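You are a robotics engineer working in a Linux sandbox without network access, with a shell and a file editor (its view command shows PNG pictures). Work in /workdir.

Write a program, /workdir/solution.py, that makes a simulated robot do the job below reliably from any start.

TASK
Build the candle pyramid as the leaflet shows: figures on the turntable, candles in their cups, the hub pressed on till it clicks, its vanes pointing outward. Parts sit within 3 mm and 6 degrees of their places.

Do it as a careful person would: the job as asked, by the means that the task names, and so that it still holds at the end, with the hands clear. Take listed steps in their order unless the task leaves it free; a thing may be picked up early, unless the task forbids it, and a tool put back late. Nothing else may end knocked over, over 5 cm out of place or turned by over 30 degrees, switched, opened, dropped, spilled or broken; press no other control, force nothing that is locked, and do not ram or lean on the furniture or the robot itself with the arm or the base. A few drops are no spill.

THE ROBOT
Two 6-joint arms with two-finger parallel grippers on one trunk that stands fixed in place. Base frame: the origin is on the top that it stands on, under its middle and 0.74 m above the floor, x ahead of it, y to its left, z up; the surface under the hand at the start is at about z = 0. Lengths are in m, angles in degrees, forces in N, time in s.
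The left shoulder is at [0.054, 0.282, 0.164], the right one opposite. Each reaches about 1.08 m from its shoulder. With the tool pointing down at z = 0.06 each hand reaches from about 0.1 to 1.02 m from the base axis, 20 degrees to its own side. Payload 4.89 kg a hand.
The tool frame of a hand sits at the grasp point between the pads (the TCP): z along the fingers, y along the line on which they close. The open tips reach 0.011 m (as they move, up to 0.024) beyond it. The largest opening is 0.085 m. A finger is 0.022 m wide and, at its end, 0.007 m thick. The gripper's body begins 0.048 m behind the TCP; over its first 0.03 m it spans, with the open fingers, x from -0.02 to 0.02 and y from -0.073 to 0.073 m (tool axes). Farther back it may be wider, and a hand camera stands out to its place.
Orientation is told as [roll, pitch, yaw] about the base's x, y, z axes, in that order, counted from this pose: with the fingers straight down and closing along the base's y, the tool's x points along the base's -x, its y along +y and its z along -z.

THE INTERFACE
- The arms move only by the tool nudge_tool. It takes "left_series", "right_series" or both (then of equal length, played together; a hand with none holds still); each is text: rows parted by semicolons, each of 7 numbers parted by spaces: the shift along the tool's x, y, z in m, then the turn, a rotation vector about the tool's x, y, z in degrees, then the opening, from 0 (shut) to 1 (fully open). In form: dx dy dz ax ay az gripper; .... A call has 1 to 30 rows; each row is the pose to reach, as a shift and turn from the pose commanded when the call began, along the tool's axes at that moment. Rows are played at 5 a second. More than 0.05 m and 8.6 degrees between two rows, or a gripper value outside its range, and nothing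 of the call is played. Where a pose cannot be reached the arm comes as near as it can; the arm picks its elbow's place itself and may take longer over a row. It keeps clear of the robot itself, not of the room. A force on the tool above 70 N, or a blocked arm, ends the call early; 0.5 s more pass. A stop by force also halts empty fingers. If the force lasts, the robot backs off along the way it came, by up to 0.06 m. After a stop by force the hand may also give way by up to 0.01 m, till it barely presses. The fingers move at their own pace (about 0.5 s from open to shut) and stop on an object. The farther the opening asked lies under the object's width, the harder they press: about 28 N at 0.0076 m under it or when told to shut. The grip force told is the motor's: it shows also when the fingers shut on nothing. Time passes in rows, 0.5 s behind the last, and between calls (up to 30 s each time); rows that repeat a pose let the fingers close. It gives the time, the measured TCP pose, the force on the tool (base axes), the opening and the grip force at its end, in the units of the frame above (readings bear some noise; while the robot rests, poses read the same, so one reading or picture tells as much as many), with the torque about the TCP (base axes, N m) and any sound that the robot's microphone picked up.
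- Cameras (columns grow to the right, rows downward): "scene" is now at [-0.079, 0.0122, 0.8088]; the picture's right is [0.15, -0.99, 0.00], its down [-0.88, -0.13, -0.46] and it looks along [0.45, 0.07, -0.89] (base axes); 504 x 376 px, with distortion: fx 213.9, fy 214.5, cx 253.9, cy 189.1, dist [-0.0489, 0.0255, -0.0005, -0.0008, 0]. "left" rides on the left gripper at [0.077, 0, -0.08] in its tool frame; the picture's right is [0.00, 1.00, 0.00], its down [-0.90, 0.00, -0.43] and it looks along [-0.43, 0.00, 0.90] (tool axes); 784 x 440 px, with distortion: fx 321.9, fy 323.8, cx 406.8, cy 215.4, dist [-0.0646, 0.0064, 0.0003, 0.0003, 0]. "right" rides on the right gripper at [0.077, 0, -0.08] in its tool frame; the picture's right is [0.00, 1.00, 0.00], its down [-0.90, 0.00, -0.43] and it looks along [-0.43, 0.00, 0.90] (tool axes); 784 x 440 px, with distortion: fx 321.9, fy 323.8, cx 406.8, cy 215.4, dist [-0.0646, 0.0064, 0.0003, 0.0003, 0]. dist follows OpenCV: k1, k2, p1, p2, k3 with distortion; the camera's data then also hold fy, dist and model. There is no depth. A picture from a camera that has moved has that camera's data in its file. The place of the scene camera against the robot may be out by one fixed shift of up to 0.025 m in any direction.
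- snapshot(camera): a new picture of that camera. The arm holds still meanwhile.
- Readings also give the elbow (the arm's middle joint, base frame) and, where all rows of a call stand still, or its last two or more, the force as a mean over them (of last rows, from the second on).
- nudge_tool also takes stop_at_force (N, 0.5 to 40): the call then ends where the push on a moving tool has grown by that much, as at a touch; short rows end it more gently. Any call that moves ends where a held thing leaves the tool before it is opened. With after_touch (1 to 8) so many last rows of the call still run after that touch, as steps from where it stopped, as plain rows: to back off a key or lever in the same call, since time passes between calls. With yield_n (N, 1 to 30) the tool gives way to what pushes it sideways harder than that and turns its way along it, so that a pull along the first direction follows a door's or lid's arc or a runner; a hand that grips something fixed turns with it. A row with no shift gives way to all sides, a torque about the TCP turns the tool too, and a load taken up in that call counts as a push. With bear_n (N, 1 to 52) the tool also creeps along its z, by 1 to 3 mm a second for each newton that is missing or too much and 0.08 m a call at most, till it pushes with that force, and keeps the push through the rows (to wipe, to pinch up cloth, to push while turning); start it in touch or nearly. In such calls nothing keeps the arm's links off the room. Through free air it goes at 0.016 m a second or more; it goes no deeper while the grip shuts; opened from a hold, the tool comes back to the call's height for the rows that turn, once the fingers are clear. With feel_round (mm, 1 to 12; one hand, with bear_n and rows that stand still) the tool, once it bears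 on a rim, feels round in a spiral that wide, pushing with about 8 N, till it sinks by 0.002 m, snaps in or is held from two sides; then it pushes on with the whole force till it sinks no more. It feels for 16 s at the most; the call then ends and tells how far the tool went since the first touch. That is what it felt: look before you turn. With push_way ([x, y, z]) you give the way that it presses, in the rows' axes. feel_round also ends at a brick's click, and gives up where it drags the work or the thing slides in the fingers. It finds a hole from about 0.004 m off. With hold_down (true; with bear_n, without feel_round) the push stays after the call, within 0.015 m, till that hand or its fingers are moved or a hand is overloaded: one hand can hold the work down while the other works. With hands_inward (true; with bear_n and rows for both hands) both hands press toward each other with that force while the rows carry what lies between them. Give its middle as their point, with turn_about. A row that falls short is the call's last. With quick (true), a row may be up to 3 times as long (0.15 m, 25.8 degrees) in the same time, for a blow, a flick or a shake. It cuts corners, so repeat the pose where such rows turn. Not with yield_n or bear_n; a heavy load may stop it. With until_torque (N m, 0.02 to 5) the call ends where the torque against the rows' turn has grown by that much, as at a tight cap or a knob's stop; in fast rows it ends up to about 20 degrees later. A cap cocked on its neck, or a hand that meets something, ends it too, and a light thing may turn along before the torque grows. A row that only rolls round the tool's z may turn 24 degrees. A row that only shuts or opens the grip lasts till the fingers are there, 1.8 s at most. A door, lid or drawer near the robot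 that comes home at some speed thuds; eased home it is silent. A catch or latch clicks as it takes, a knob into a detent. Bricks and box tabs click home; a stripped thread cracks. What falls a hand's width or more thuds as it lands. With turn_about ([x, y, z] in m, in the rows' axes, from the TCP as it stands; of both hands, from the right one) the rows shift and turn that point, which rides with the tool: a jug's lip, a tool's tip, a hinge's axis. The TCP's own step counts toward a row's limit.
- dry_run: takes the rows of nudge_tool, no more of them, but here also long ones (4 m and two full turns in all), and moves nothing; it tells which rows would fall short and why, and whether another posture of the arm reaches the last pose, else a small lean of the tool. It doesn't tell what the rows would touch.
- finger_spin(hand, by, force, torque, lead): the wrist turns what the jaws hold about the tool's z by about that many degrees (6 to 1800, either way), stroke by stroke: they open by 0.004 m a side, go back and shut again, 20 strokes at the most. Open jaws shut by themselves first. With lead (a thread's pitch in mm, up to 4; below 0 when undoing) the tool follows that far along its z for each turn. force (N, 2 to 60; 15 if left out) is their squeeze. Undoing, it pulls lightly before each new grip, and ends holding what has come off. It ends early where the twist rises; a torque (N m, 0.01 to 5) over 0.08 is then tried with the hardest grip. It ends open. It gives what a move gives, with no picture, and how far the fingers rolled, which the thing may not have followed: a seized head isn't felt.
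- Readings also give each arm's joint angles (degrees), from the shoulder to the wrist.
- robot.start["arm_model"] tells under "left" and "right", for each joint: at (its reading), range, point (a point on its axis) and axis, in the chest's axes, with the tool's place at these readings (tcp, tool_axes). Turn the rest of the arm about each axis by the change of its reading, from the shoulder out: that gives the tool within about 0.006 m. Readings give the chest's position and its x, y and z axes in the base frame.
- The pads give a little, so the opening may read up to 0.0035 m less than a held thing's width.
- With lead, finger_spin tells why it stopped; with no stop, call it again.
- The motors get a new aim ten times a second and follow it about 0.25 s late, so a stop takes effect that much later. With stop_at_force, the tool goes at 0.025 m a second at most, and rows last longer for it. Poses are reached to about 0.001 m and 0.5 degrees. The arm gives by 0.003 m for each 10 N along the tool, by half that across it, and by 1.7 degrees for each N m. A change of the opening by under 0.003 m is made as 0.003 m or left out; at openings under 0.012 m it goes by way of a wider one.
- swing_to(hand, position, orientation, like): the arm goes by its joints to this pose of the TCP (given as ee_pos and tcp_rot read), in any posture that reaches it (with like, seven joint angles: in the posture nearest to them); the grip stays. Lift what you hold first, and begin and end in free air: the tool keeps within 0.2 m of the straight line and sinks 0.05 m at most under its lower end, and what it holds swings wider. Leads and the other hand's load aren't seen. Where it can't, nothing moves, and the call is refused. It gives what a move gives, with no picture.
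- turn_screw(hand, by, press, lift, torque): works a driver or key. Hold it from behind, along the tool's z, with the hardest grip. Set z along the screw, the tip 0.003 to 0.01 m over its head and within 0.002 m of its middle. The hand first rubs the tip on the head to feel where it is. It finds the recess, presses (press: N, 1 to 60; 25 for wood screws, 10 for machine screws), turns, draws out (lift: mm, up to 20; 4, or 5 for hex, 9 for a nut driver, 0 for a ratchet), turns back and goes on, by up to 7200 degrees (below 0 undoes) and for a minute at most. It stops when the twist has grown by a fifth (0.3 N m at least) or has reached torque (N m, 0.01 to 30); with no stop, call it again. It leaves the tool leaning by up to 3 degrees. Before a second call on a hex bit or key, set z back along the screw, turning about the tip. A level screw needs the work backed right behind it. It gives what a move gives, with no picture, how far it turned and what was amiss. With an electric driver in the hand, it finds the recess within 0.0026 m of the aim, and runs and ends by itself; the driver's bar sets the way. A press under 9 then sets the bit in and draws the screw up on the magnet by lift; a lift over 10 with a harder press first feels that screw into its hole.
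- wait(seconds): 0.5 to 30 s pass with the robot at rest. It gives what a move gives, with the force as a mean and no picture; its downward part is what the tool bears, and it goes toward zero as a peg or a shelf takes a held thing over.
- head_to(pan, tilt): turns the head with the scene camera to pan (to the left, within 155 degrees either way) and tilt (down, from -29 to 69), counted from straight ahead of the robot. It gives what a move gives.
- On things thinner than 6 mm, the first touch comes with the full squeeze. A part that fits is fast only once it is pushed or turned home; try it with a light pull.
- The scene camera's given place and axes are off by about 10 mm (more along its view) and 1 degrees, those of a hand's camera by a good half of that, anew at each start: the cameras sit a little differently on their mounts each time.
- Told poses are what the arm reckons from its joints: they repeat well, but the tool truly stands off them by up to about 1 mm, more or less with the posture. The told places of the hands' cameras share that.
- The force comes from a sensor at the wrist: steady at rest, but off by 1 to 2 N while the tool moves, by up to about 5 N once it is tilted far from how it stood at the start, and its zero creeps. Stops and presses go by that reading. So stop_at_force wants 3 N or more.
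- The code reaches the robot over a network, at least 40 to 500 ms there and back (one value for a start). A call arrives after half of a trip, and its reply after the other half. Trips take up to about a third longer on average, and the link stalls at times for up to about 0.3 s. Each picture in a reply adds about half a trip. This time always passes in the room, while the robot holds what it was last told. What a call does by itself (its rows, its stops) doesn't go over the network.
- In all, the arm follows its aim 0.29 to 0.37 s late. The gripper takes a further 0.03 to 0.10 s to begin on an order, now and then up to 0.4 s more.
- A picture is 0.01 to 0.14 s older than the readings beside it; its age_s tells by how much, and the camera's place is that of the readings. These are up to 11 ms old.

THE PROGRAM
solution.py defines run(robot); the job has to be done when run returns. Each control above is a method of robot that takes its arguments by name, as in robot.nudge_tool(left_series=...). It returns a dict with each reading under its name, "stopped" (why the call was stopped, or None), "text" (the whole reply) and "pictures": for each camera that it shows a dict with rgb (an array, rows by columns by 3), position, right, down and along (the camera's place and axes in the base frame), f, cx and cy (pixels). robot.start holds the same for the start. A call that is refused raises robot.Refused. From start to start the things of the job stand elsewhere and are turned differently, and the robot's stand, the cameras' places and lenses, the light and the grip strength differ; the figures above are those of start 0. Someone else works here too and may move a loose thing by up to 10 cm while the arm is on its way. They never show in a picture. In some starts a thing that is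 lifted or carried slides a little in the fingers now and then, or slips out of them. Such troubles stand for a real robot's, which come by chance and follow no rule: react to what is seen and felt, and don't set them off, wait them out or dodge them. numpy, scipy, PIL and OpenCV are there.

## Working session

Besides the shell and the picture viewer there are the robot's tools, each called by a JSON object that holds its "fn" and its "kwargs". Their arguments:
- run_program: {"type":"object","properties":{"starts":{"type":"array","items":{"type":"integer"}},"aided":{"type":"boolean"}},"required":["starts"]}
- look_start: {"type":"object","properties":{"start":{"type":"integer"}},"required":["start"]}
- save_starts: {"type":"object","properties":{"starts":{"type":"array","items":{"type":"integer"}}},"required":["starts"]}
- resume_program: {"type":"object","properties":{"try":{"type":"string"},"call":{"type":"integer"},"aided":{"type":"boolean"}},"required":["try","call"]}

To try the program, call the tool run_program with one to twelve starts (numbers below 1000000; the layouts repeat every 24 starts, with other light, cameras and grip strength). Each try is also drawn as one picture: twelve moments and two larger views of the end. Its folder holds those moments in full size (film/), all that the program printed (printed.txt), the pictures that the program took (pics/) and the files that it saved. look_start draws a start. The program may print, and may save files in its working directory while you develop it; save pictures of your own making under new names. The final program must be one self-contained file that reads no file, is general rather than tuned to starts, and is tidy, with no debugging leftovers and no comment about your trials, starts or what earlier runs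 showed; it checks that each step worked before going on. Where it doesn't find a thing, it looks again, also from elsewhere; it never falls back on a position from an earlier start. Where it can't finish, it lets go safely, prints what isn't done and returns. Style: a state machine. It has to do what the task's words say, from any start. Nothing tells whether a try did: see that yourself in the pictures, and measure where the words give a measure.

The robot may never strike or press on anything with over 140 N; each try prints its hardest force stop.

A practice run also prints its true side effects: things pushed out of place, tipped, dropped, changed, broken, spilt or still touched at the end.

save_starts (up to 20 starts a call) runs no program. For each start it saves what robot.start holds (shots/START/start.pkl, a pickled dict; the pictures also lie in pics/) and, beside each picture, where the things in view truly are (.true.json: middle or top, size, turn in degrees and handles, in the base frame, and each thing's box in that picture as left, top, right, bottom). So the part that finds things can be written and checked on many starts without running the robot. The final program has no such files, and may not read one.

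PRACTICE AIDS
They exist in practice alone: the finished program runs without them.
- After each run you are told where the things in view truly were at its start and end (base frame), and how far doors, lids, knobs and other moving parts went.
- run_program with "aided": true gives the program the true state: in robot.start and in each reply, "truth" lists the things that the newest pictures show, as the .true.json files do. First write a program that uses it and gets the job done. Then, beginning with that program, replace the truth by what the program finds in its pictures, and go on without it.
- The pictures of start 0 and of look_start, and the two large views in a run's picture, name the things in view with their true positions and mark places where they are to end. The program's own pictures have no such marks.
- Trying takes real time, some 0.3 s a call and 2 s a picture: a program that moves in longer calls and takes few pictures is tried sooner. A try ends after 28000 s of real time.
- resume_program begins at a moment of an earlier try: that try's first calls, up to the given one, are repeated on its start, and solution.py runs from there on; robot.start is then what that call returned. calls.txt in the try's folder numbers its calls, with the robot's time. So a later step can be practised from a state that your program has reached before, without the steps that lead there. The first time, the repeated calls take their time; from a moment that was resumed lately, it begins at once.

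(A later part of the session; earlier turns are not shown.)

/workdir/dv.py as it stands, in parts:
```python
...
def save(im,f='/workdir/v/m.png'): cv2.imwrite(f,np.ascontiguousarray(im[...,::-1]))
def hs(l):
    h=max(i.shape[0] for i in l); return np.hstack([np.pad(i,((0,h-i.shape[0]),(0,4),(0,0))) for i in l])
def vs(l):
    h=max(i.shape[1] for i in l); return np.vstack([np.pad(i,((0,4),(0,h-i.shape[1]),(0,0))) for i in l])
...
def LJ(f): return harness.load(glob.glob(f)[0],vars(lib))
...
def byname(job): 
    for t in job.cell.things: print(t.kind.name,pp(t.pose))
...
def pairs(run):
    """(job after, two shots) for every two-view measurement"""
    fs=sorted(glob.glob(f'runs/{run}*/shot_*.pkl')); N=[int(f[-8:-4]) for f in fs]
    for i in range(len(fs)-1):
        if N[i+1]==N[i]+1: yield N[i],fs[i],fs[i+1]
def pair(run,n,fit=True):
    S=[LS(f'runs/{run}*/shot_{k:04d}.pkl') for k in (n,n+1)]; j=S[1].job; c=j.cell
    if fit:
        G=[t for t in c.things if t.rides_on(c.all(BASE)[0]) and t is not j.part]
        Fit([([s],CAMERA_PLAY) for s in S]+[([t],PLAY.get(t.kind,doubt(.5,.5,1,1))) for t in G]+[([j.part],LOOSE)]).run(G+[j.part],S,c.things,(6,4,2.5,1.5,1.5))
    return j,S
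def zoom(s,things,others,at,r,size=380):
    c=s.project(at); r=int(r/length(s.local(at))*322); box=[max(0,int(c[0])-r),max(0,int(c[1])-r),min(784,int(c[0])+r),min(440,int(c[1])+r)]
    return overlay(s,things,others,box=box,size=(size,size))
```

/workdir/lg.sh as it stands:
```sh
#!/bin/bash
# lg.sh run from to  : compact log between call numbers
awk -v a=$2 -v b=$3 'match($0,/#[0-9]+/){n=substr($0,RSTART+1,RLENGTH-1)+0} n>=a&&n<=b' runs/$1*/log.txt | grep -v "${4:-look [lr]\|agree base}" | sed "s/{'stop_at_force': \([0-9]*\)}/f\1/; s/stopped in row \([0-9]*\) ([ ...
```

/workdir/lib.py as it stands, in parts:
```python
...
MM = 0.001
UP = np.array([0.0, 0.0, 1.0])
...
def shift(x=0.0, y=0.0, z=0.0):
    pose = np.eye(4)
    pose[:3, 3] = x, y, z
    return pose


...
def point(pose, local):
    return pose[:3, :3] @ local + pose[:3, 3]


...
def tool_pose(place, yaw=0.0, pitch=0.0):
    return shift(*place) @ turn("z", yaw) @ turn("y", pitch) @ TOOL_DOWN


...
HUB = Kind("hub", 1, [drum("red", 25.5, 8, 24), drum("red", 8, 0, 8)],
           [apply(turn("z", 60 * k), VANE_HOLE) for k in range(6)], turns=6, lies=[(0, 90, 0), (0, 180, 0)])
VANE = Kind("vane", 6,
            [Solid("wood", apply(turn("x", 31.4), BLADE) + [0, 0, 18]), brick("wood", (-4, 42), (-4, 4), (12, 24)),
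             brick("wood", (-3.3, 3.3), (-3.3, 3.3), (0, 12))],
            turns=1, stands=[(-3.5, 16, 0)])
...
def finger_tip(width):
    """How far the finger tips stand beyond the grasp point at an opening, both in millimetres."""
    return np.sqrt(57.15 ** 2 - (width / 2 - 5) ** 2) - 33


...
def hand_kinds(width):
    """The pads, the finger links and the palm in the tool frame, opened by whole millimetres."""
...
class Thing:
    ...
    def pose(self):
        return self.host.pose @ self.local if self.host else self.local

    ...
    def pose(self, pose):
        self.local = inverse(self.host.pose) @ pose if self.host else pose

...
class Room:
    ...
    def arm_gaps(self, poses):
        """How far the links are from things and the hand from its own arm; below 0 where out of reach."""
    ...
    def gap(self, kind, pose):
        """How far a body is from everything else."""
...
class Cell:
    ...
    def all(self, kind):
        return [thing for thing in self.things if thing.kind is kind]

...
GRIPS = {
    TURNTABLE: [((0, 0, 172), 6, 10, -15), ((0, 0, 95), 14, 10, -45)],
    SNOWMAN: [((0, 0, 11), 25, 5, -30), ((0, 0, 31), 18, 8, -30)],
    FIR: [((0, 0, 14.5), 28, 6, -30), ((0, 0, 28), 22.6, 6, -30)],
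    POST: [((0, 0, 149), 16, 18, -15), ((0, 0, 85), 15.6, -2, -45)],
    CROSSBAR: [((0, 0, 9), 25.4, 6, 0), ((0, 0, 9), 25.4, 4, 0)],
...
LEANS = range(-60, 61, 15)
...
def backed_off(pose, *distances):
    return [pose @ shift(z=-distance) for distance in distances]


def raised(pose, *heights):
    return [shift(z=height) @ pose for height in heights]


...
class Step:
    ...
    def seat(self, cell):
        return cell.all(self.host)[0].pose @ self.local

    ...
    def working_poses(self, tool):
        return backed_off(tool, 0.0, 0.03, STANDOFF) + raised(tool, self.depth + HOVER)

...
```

```bash
cd /workdir && ./lg.sh 019 400 540
```

```text
CHOOSE #461 hub real 0 cpu 0
APPROACH #461 vane real 0 cpu 0
#463 r 30r  t906.3 [0.4504, -0.3478, 0.5817] F [-0.2, 0.9, -0.4] w 0.0   
#464 r 1r  t907.2 [0.4503, -0.3477, 0.5817] F [0.3, 1.1, -0.5] w 0.0   
#466 l 16r  t911.3 [0.4496, 0.3511, 0.5797] F [0.3, -0.3, -1.1] w 0.0852   
#467 r 5r  t913.6 [0.4504, -0.3478, 0.5816] F [0.1, 0.9, -0.6] w 0.03   
#469 r 20r  t918.5 [0.4707, -0.1147, 0.1183] F [0.6, 0.4, 0.1] w 0.03   
GRIP #469 vane real 12 cpu 1
agree vane 0.89 [424.6 -123.4 17.6] yaw 1.1 tilt 16.8
#471 r 18r f8 t923.2 [0.4512, -0.1188, 0.0504] F [0.7, 0.6, 0.4] w 0.03   
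agree vane 0.86 [423.8 -123.8 17.5] yaw 1.5 tilt 16.5
#473 r 4r f8 t925.0 [0.4502, -0.1192, 0.0508] F [0.4, 0.7, 0.3] w 0.03   
#474 r 5r  t927.1 [0.4502, -0.1192, 0.0508] F [0.8, 0.3, 0.4] w 0.0081   
#475 r 11r f8 t930.0 [0.4499, -0.1192, 0.0907] F [-0.1, 0.4, -0.4] w 0.0081   
CARRY #475 vane real 20 cpu 2
#477 r 20r  t934.9 [0.3675, 0.0141, 0.2933] F [-0.1, 0.7, -0.5] w 0.0081   
#479 l 21r  t940.5 [0.3842, 0.14, 0.3328] F [1.9, 1.3, 1.5] w 0.0852   
LINE_UP #479 vane real 28 cpu 2
agree turntable 0.85 [334.1 22.2 15.7] yaw -73.3 tilt 0.1
agree hub 0.93 [334.0 22.5 204.7] yaw -14.6 tilt 0.3
agree vane 0.79 [352.9 17.8 254.1] yaw -13.0 tilt 1.8
off seat [ 1.98 -0.41 37.34] [ 0.6 -1.7  1.6] change [-1.   0.7 -0.2] [-0.8 -0.9 -1.2]
#482 r 8r f4 t943.6 [0.3663, 0.0143, 0.2706] F [0.0, 0.6, 0.2] w 0.0081   
agree turntable 0.85 [333.6 22.2 15.8] yaw -73.3 tilt 0.0
agree hub 0.93 [333.7 22.7 204.9] yaw -14.6 tilt 0.3
agree vane 0.80 [350.4 18.5 232.1] yaw -14.6 tilt 0.5
off seat [-0.21  0.1  15.27] [-0.1 -0.5  0. ] change [ 0.1 -0.  -0.1] [ 0.1 -0.1  0. ]
INSERT #484 vane real 36 cpu 4
#485 r 23r f4 t949.0 [0.3666, 0.0141, 0.2561] F [0.2, 0.7, 0.4] w 0.0081 FSTOP 21 
agree turntable 0.85 [333.5 22.0 15.7] yaw -74.8 tilt 0.1
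agree hub 0.93 [333.7 22.5 205.0] yaw -14.6 tilt 0.5
agree vane 0.81 [350.5 18.4 217.6] yaw -14.6 tilt 0.1
off seat [-0.17  0.3   0.73] [ 0.1 -0.3  0. ] change [0.4 0.2 0. ] [-0.1 -0.2  0. ]
RELEASE #487 vane real 43 cpu 4
#488 r 5r  t951.7 [0.3666, 0.0142, 0.2561] F [0.1, 0.6, -0.3] w 0.0168   
#489 r 16r f8 t955.6 [0.368, 0.0145, 0.3259] F [-0.2, 0.3, -0.7] w 0.0168   
agree turntable 0.84 [333.5 22.0 15.7] yaw -76.8 tilt 0.2
agree hub 0.91 [333.8 22.5 204.8] yaw -14.5 tilt 0.5
agree vane 0.89 [350.2 18.6 217.9] yaw -14.9 tilt 3.8
off seat [-0.62  0.49  1.22] [ 2.   2.9 -0.5] change [-0.5  0.1  0.5] [ 1.   3.6 -0.5]
CHOOSE #491 vane real 48 cpu 5
APPROACH #491 vane real 48 cpu 5
#493 r 18r  t960.8 [0.4477, -0.3487, 0.5811] F [-0.1, 1.0, -0.5] w 0.0168   
#495 l 21r  t965.8 [0.4491, 0.3503, 0.5797] F [0.5, 0.1, -0.7] w 0.0852   
#496 r 5r  t968.1 [0.4477, -0.3486, 0.5811] F [0.0, 1.0, -0.4] w 0.03   
#498 r 30r  t975.0 [0.3056, -0.1786, 0.1085] F [0.4, 0.4, 0.6] w 0.03   
#499 r 1r  t975.9 [0.3056, -0.1786, 0.1085] F [0.4, 0.0, 0.6] w 0.03   
GRIP #499 vane real 58 cpu 5
agree vane 0.81 [239.4 -185.9 17.1] yaw -0.5 tilt 15.7
#501 r 16r f8 t980.0 [0.2714, -0.1834, 0.0484] F [0.3, 0.3, 0.6] w 0.03   
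agree vane 0.72 [239.7 -186.9 17.0] yaw -0.1 tilt 15.9
#503 r 4r f8 t981.7 [0.2714, -0.1832, 0.0484] F [0.5, 0.5, 0.7] w 0.03   
#504 r 5r  t983.6 [0.2714, -0.1832, 0.0485] F [0.0, 0.3, 1.4] w 0.0081   
#505 r 11r f8 t986.5 [0.2712, -0.1831, 0.0881] F [0.3, 0.8, 0.3] w 0.0081   
CARRY #505 vane real 66 cpu 6
#507 r 30r  t993.8 [0.3033, 0.0175, 0.3802] F [0.1, 0.3, -0.6] w 0.0081   
#508 r 10r  t996.5 [0.2945, 0.0324, 0.2931] F [0.2, 0.7, -0.5] w 0.0081   
#510 l 21r  t1002.1 [0.3496, 0.1491, 0.3329] F [1.5, 2.0, 1.2] w 0.0852   
LINE_UP #510 vane real 78 cpu 7
agree turntable 0.79 [333.9 22.0 15.6] yaw -76.6 tilt 0.2
agree hub 0.88 [333.7 22.4 204.5] yaw -14.8 tilt 0.3
agree vane 0.81 [315.8 26.4 253.1] yaw 165.5 tilt 2.7
off seat [-1.05 -0.45 36.51] [-0.6  2.3  0.4] change [1.  0.1 1. ] [ 1.3  1.6 -0. ]
#513 r 8r f4 t1005.1 [0.2942, 0.0323, 0.2713] F [0.0, 0.7, -0.1] w 0.0081   
agree turntable 0.78 [334.0 22.0 15.6] yaw -76.6 tilt 0.3
agree hub 0.83 [333.8 22.2 204.4] yaw -14.7 tilt 0.3
agree vane 0.83 [317.1 26.6 232.1] yaw 165.1 tilt 0.1
off seat [ 0.21 -0.05 15.7 ] [ 0.3 -0.1 -0.2] change [-0.2 -0.   0. ] [-0.  -0.1  0. ]
INSERT #515 vane real 84 cpu 8
#516 r 23r f4 t1010.5 [0.2934, 0.0325, 0.256] F [-0.2, 0.3, 0.6] w 0.0081 FSTOP 21 
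agree turntable 0.80 [334.0 22.0 15.6] yaw -75.5 tilt 0.4
agree hub 0.82 [333.3 21.9 204.5] yaw -14.2 tilt 0.2
agree vane 0.82 [316.7 26.6 217.3] yaw 165.1 tilt 0.5
off seat [0.42 0.33 0.89] [ 0.1 -0.4 -0.7] change [-0.1  0.2  0.1] [-0.4 -0.3  0.1]
RELEASE #518 vane real 91 cpu 8
#519 r 5r  t1013.1 [0.2935, 0.0325, 0.256] F [0.1, 0.7, -0.3] w 0.0172   
#520 r 17r f8 t1017.2 [0.2744, 0.0366, 0.3224] F [0.4, 0.6, -0.7] w 0.0172   
agree turntable 0.84 [334.1 22.0 15.6] yaw -73.4 tilt 0.2
agree hub 0.91 [333.8 22.6 204.5] yaw -14.7 tilt 0.4
agree vane 0.88 [317.5 27.3 217.7] yaw 165.4 tilt 3.8
off seat [0.64 0.14 1.24] [-0.2 -3.8  0.1] change [ 0.3 -0.1  0.4] [ 0.5 -3.3  0.8]
CHOOSE #522 vane real 97 cpu 9
APPROACH #522 vane real 97 cpu 9
#524 r 20r  t1022.9 [0.4519, -0.3487, 0.5797] F [-0.1, 0.8, -0.6] w 0.0172   
#526 l 21r  t1028.0 [0.4503, 0.3504, 0.5801] F [0.2, 0.3, -1.3] w 0.0852   
#527 r 5r  t1030.2 [0.452, -0.3486, 0.5796] F [0.1, 0.9, -0.7] w 0.03   
#529 r 20r  t1035.1 [0.4718, -0.1755, 0.1173] F [0.7, 0.9, -0.2] w 0.03   
GRIP #529 vane real 107 cpu 9
agree vane 0.87 [425.9 -185.6 17.3] yaw 1.2 tilt 16.5
#531 r 18r f8 t1039.6 [0.4528, -0.1806, 0.0501] F [0.4, 1.1, 0.2] w 0.03   
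agree vane 0.85 [425.6 -186.0 17.3] yaw 1.6 tilt 16.6
#533 r 4r f8 t1041.5 [0.4519, -0.1808, 0.0501] F [0.0, 1.0, 0.3] w 0.03   
#534 r 5r  t1043.4 [0.4519, -0.1808, 0.05] F [0.5, 1.0, 0.4] w 0.0081   
#535 r 11r f8 t1046.3 [0.4519, -0.1808, 0.09] F [0.3, 1.0, -0.9] w 0.0081   
CARRY #535 vane real 115 cpu 10
#537 r 27r  t1052.8 [0.3576, 0.0478, 0.2928] F [0.1, 0.8, -0.5] w 0.0081   
#539 l 17r  t1057.5 [0.2829, 0.1447, 0.3329] F [1.8, 1.1, 0.0] w 0.0852   
LINE_UP #539 vane real 124 cpu 11
```

```bash
cd /workdir && ./lg.sh 019 540 700 | grep -A1 -B1 "^CHOOSE" | grep "off"; cat > t7.py <<'E'
from dv import *
P=list(pairs('019'))
j,S=pair('019',P[-1][0])
byname(j)
save(vs([hs([s.rgb[::-1,::-1] for s in S]),hs([zoom(s,j.cell.all(VANE)+j.cell.all(HUB),j.cell.things,j.cell.all(HUB)[0].middle,.06,700) for s in S])]))
E
python t7.py
```

```text
off seat [-0.73 -0.12  1.25] [-1.1  3.3 -0.4] change [-0.2 -0.4  0.4] [-2.   2.6  0.1]
off seat [0.33 0.71 1.02] [ 2.9 -2.3 -0.1] change [0.3 0.5 0.3] [ 3.4 -1.6 -0.1]
off seat [0.64 0.06 1.14] [-2.  -2.5  0.5] change [ 1.1 -0.9  0.3] [-0.7 -2.8  0.1]
base [333.5 21.8 -0.1] yaw 95.5 tilt 0.0
turntable [333.7 21.6 15.5] yaw -78.3 tilt 0.2
leaflet [518.0 154.4 1.3] yaw -0.3 tilt 0.4
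hub [333.6 21.9 204.4] yaw -14.7 tilt 0.8
candle [283.9 -38.5 14.9] yaw -38.4 tilt 0.5
candle [383.6 82.2 14.8] yaw 99.2 tilt 0.4
candle [394.3 -27.7 15.0] yaw 110.0 tilt 0.5
candle [273.1 71.4 15.2] yaw 97.0 tilt 0.2
post [340.5 -50.0 15.7] yaw 11.3 tilt 0.1
long rack [364.4 294.3 1.0] yaw 83.3 tilt 0.2
vane rack [426.8 -184.1 0.7] yaw 91.5 tilt 1.0
vane rack [240.4 -184.1 0.7] yaw 90.4 tilt 1.5
block [154.9 150.0 -0.0] yaw 0.0 tilt 0.2
crossbar [333.5 21.8 170.1] yaw 95.6 tilt 0.5
fir [366.1 28.2 42.8] yaw 120.0 tilt 0.3
snowman [301.3 15.8 42.8] yaw -155.5 tilt 0.8
vane [317.2 26.7 217.6] yaw 165.4 tilt 3.7
vane [345.0 34.3 217.4] yaw 45.1 tilt 3.5
vane [329.7 39.0 217.5] yaw 105.4 tilt 3.7
vane [349.9 17.8 217.6] yaw -14.6 tilt 3.6
vane [321.5 10.2 217.5] yaw -134.7 tilt 3.6
vane [239.3 -122.8 17.3] yaw -0.9 tilt 16.2
post [326.7 93.3 15.6] yaw -98.7 tilt 0.1
```

View /workdir/v/m.png

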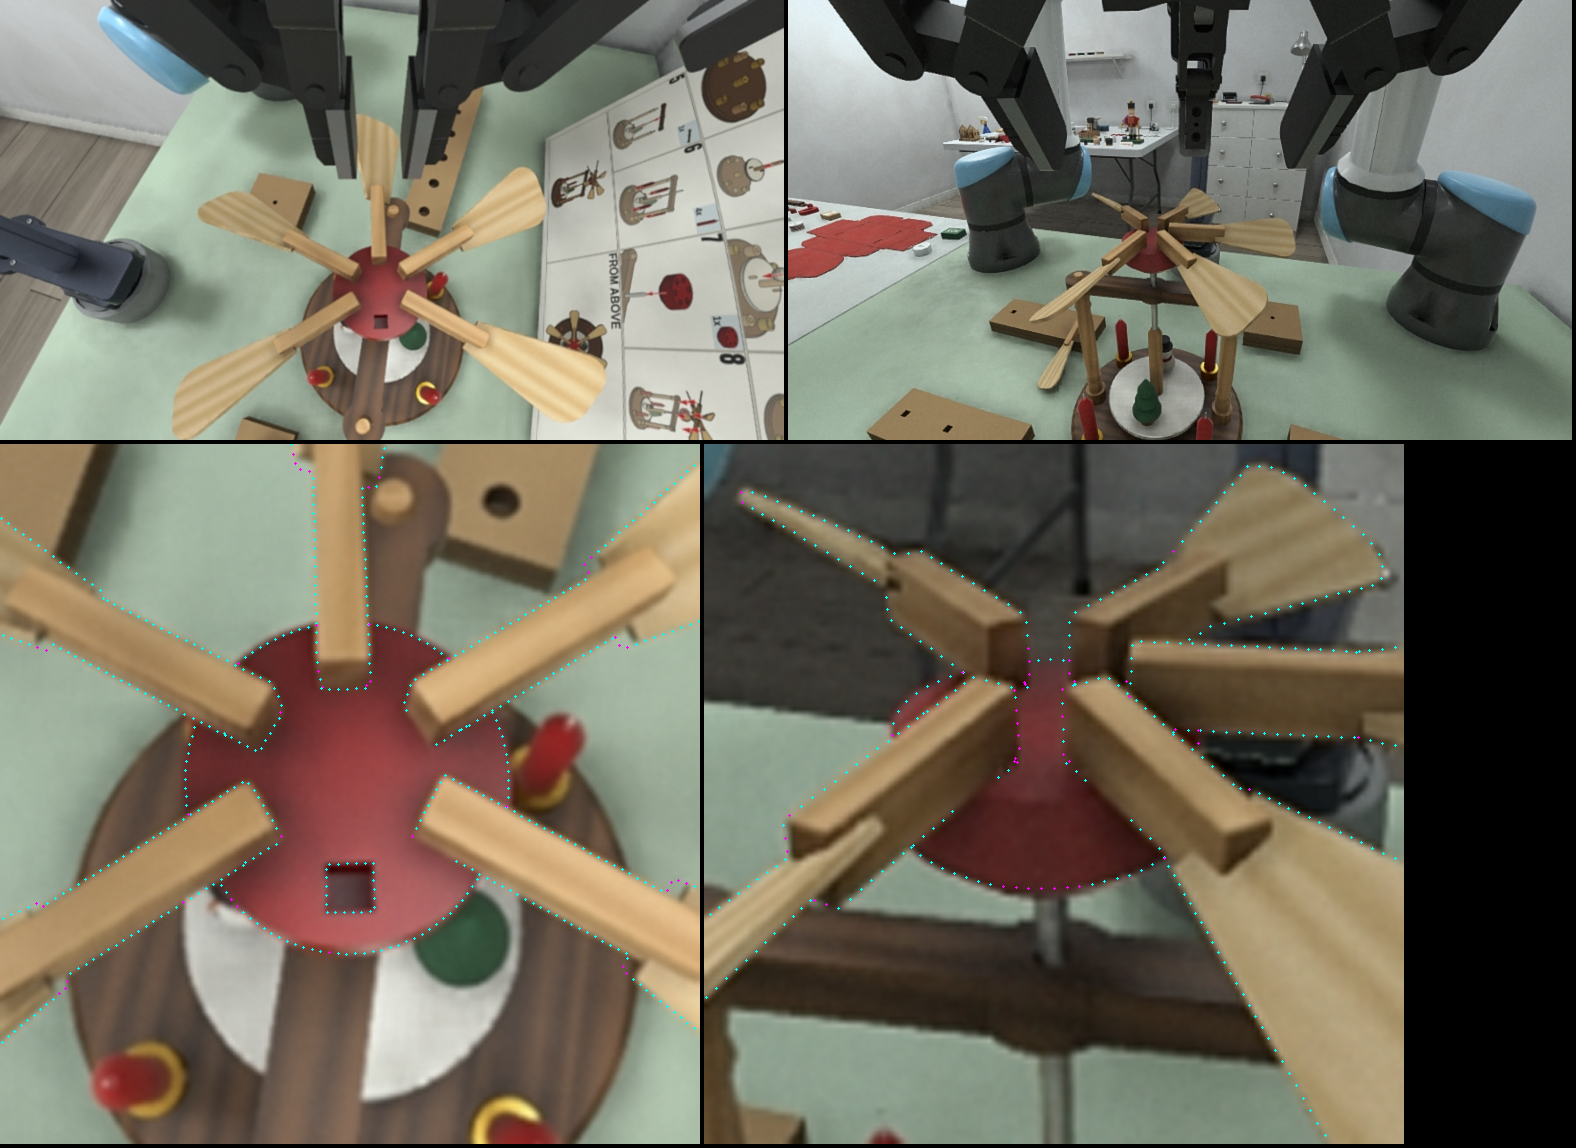

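```bash
cd /workdir && cat > t7.py <<'E'
from dv import *
t=time.time(); j,S=pair('019',486); print(time.time()-t)
H=j.cell.all(HUB)[0]
j2,S2=pair('019',490)
save(hs([zoom(S[1],[],j.cell.things,point(j.part.pose,UP*.012),.025,700),zoom(S2[1],[],j.cell.things,point(j.part.pose,UP*.012),.025,700)]))
j=LJ('runs/019*/job_0639_APPROACH.pkl'); c=j.cell
part=[v for v in c.all(VANE) if not v.host][0]
for arm in c.arms:
    room=c.room(arm,without=part)
    for back in (0,1):
        for lean in LEANS:
            at,width,depth,_=GRIPS[VANE][0]
            tool = tool_pose(np.array(at) * MM, 180 * back, lean) @ shift(z=(depth - finger_tip(width)) * MM)
            o=[]
            for poses,w in ((backed_off(part.pose@tool,0,.03,.07)+raised(part.pose@tool,.04),30),(j.step.working_poses(j.step.seat(c)@tool),17)):
                o.append([round(room.arm_gaps(np.array(poses)).min()*1e3)]+[round(min(room.gap(k,p) for p in poses)*1e3) for k in hand_kinds(w)])
            print(arm.side,back,lean,o)
print(np.degrees(arm.linkage.limits))
E
python t7.py
```

```text
0.8440825939178467Traceback (most recent call last):
  File "/workdir/t7.py", line 6, in <module>
    j=LJ('runs/019*/job_0639_APPROACH.pkl'); c=j.cell
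  File "/workdir/dv.py", line 49, in LJ
    def LJ(f): return harness.load(glob.glob(f)[0],vars(lib))
                                   ~~~~~~~~~~~~^^^
IndexError: list index out of range
```

View /workdir/v/m.png

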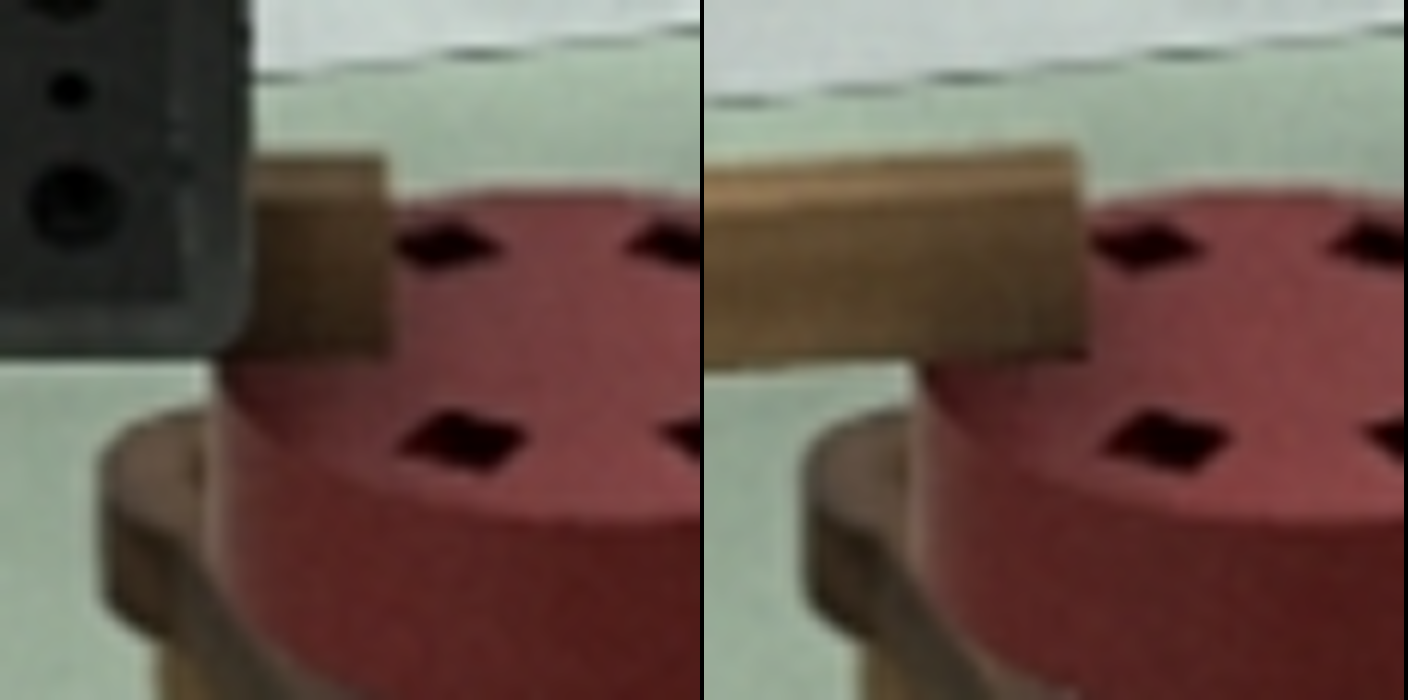

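```bash
cd /workdir && ls runs/019*/job* | tail -8; sed -i "s/job_0639_APPROACH/job_0639_FINISH/" t7.py; python t7.py
```

```text
runs/019_start13/job_0631_APPROACH.pkl
runs/019_start13/job_0631_CHOOSE.pkl
runs/019_start13/job_0633_RECOVER.pkl
runs/019_start13/job_0635_APPROACH.pkl
runs/019_start13/job_0635_CHOOSE.pkl
runs/019_start13/job_0637_RECOVER.pkl
runs/019_start13/job_0639_CHOOSE.pkl
runs/019_start13/job_0639_FINISH.pkl
0.8368542194366455
right 0 -60 [[26, 6, 24, 27], [71, 0, 0, 0]]
right 0 -45 [[69, 9, 28, 30], [108, 0, 5, 0]]
right 0 -30 [[29, 9, 15, 10], [128, 1, 14, 29]]
right 0 -15 [[13, 8, 7, 0], [161, 1, 21, 30]]
right 0 0 [[34, 5, 2, 2], [185, 3, 28, 30]]
right 0 15 [[44, 3, 0, 0], [168, 6, 30, 30]]
right 0 30 [[39, 3, 0, 0], [156, 7, 30, 30]]
right 0 45 [[36, 2, 0, 0], [152, 9, 30, 30]]
right 0 60 [[10, 1, 0, 0], [137, 9, 29, 30]]
right 1 -60 [[-1000, 1, 0, -46], [137, 9, 29, 30]]
right 1 -45 [[36, 2, 0, -12], [152, 9, 30, 30]]
right 1 -30 [[39, 3, 0, 0], [156, 7, 30, 30]]
right 1 -15 [[44, 3, 0, 0], [168, 6, 30, 30]]
right 1 0 [[34, 5, 2, 2], [185, 3, 28, 30]]
right 1 15 [[13, 8, 7, 0], [161, 1, 21, 30]]
right 1 30 [[29, 9, 15, 10], [128, 1, 14, 30]]
right 1 45 [[69, 9, 28, 20], [108, 0, 5, 28]]
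right 1 60 [[26, 6, 24, 26], [71, 0, 0, 0]]
left 0 -60 [[-56, 6, 14, 11], [86, 0, 0, 0]]
left 0 -45 [[-49, 9, 28, 30], [98, 0, 5, 0]]
left 0 -30 [[-21, 9, 15, 10], [86, 1, 14, 29]]
left 0 -15 [[-3, 8, 7, 0], [106, 1, 21, 30]]
left 0 0 [[4, 5, 2, 2], [151, 3, 28, 30]]
left 0 15 [[1, 3, 0, 0], [168, 6, 30, 30]]
left 0 30 [[-18, 3, 0, 0], [120, 7, 30, 30]]
left 0 45 [[-10, 2, 0, 0], [110, 9, 30, 30]]
left 0 60 [[-48, 1, 0, 0], [97, 9, 29, 30]]
left 1 -60 [[-1000, 1, 0, -46], [97, 9, 29, 30]]
left 1 -45 [[-10, 2, 0, -12], [110, 9, 30, 30]]
left 1 -30 [[-18, 3, 0, 0], [120, 7, 30, 30]]
left 1 -15 [[1, 3, 0, 0], [168, 6, 30, 30]]
left 1 0 [[4, 5, 2, 2], [151, 3, 28, 30]]
left 1 15 [[-3, 8, 7, 0], [106, 1, 21, 30]]
left 1 30 [[-21, 9, 15, 10], [86, 1, 14, 30]]
left 1 45 [[-49, 9, 28, 20], [98, 0, 5, 28]]
left 1 60 [[-56, 6, 14, 11], [86, 0, 0, 0]]
[[-165.  165.]
 [ -90.  107.]
 [  20.  159.]
 [ -61.  268.]
 [  20.  160.]
 [-170.  170.]]
```

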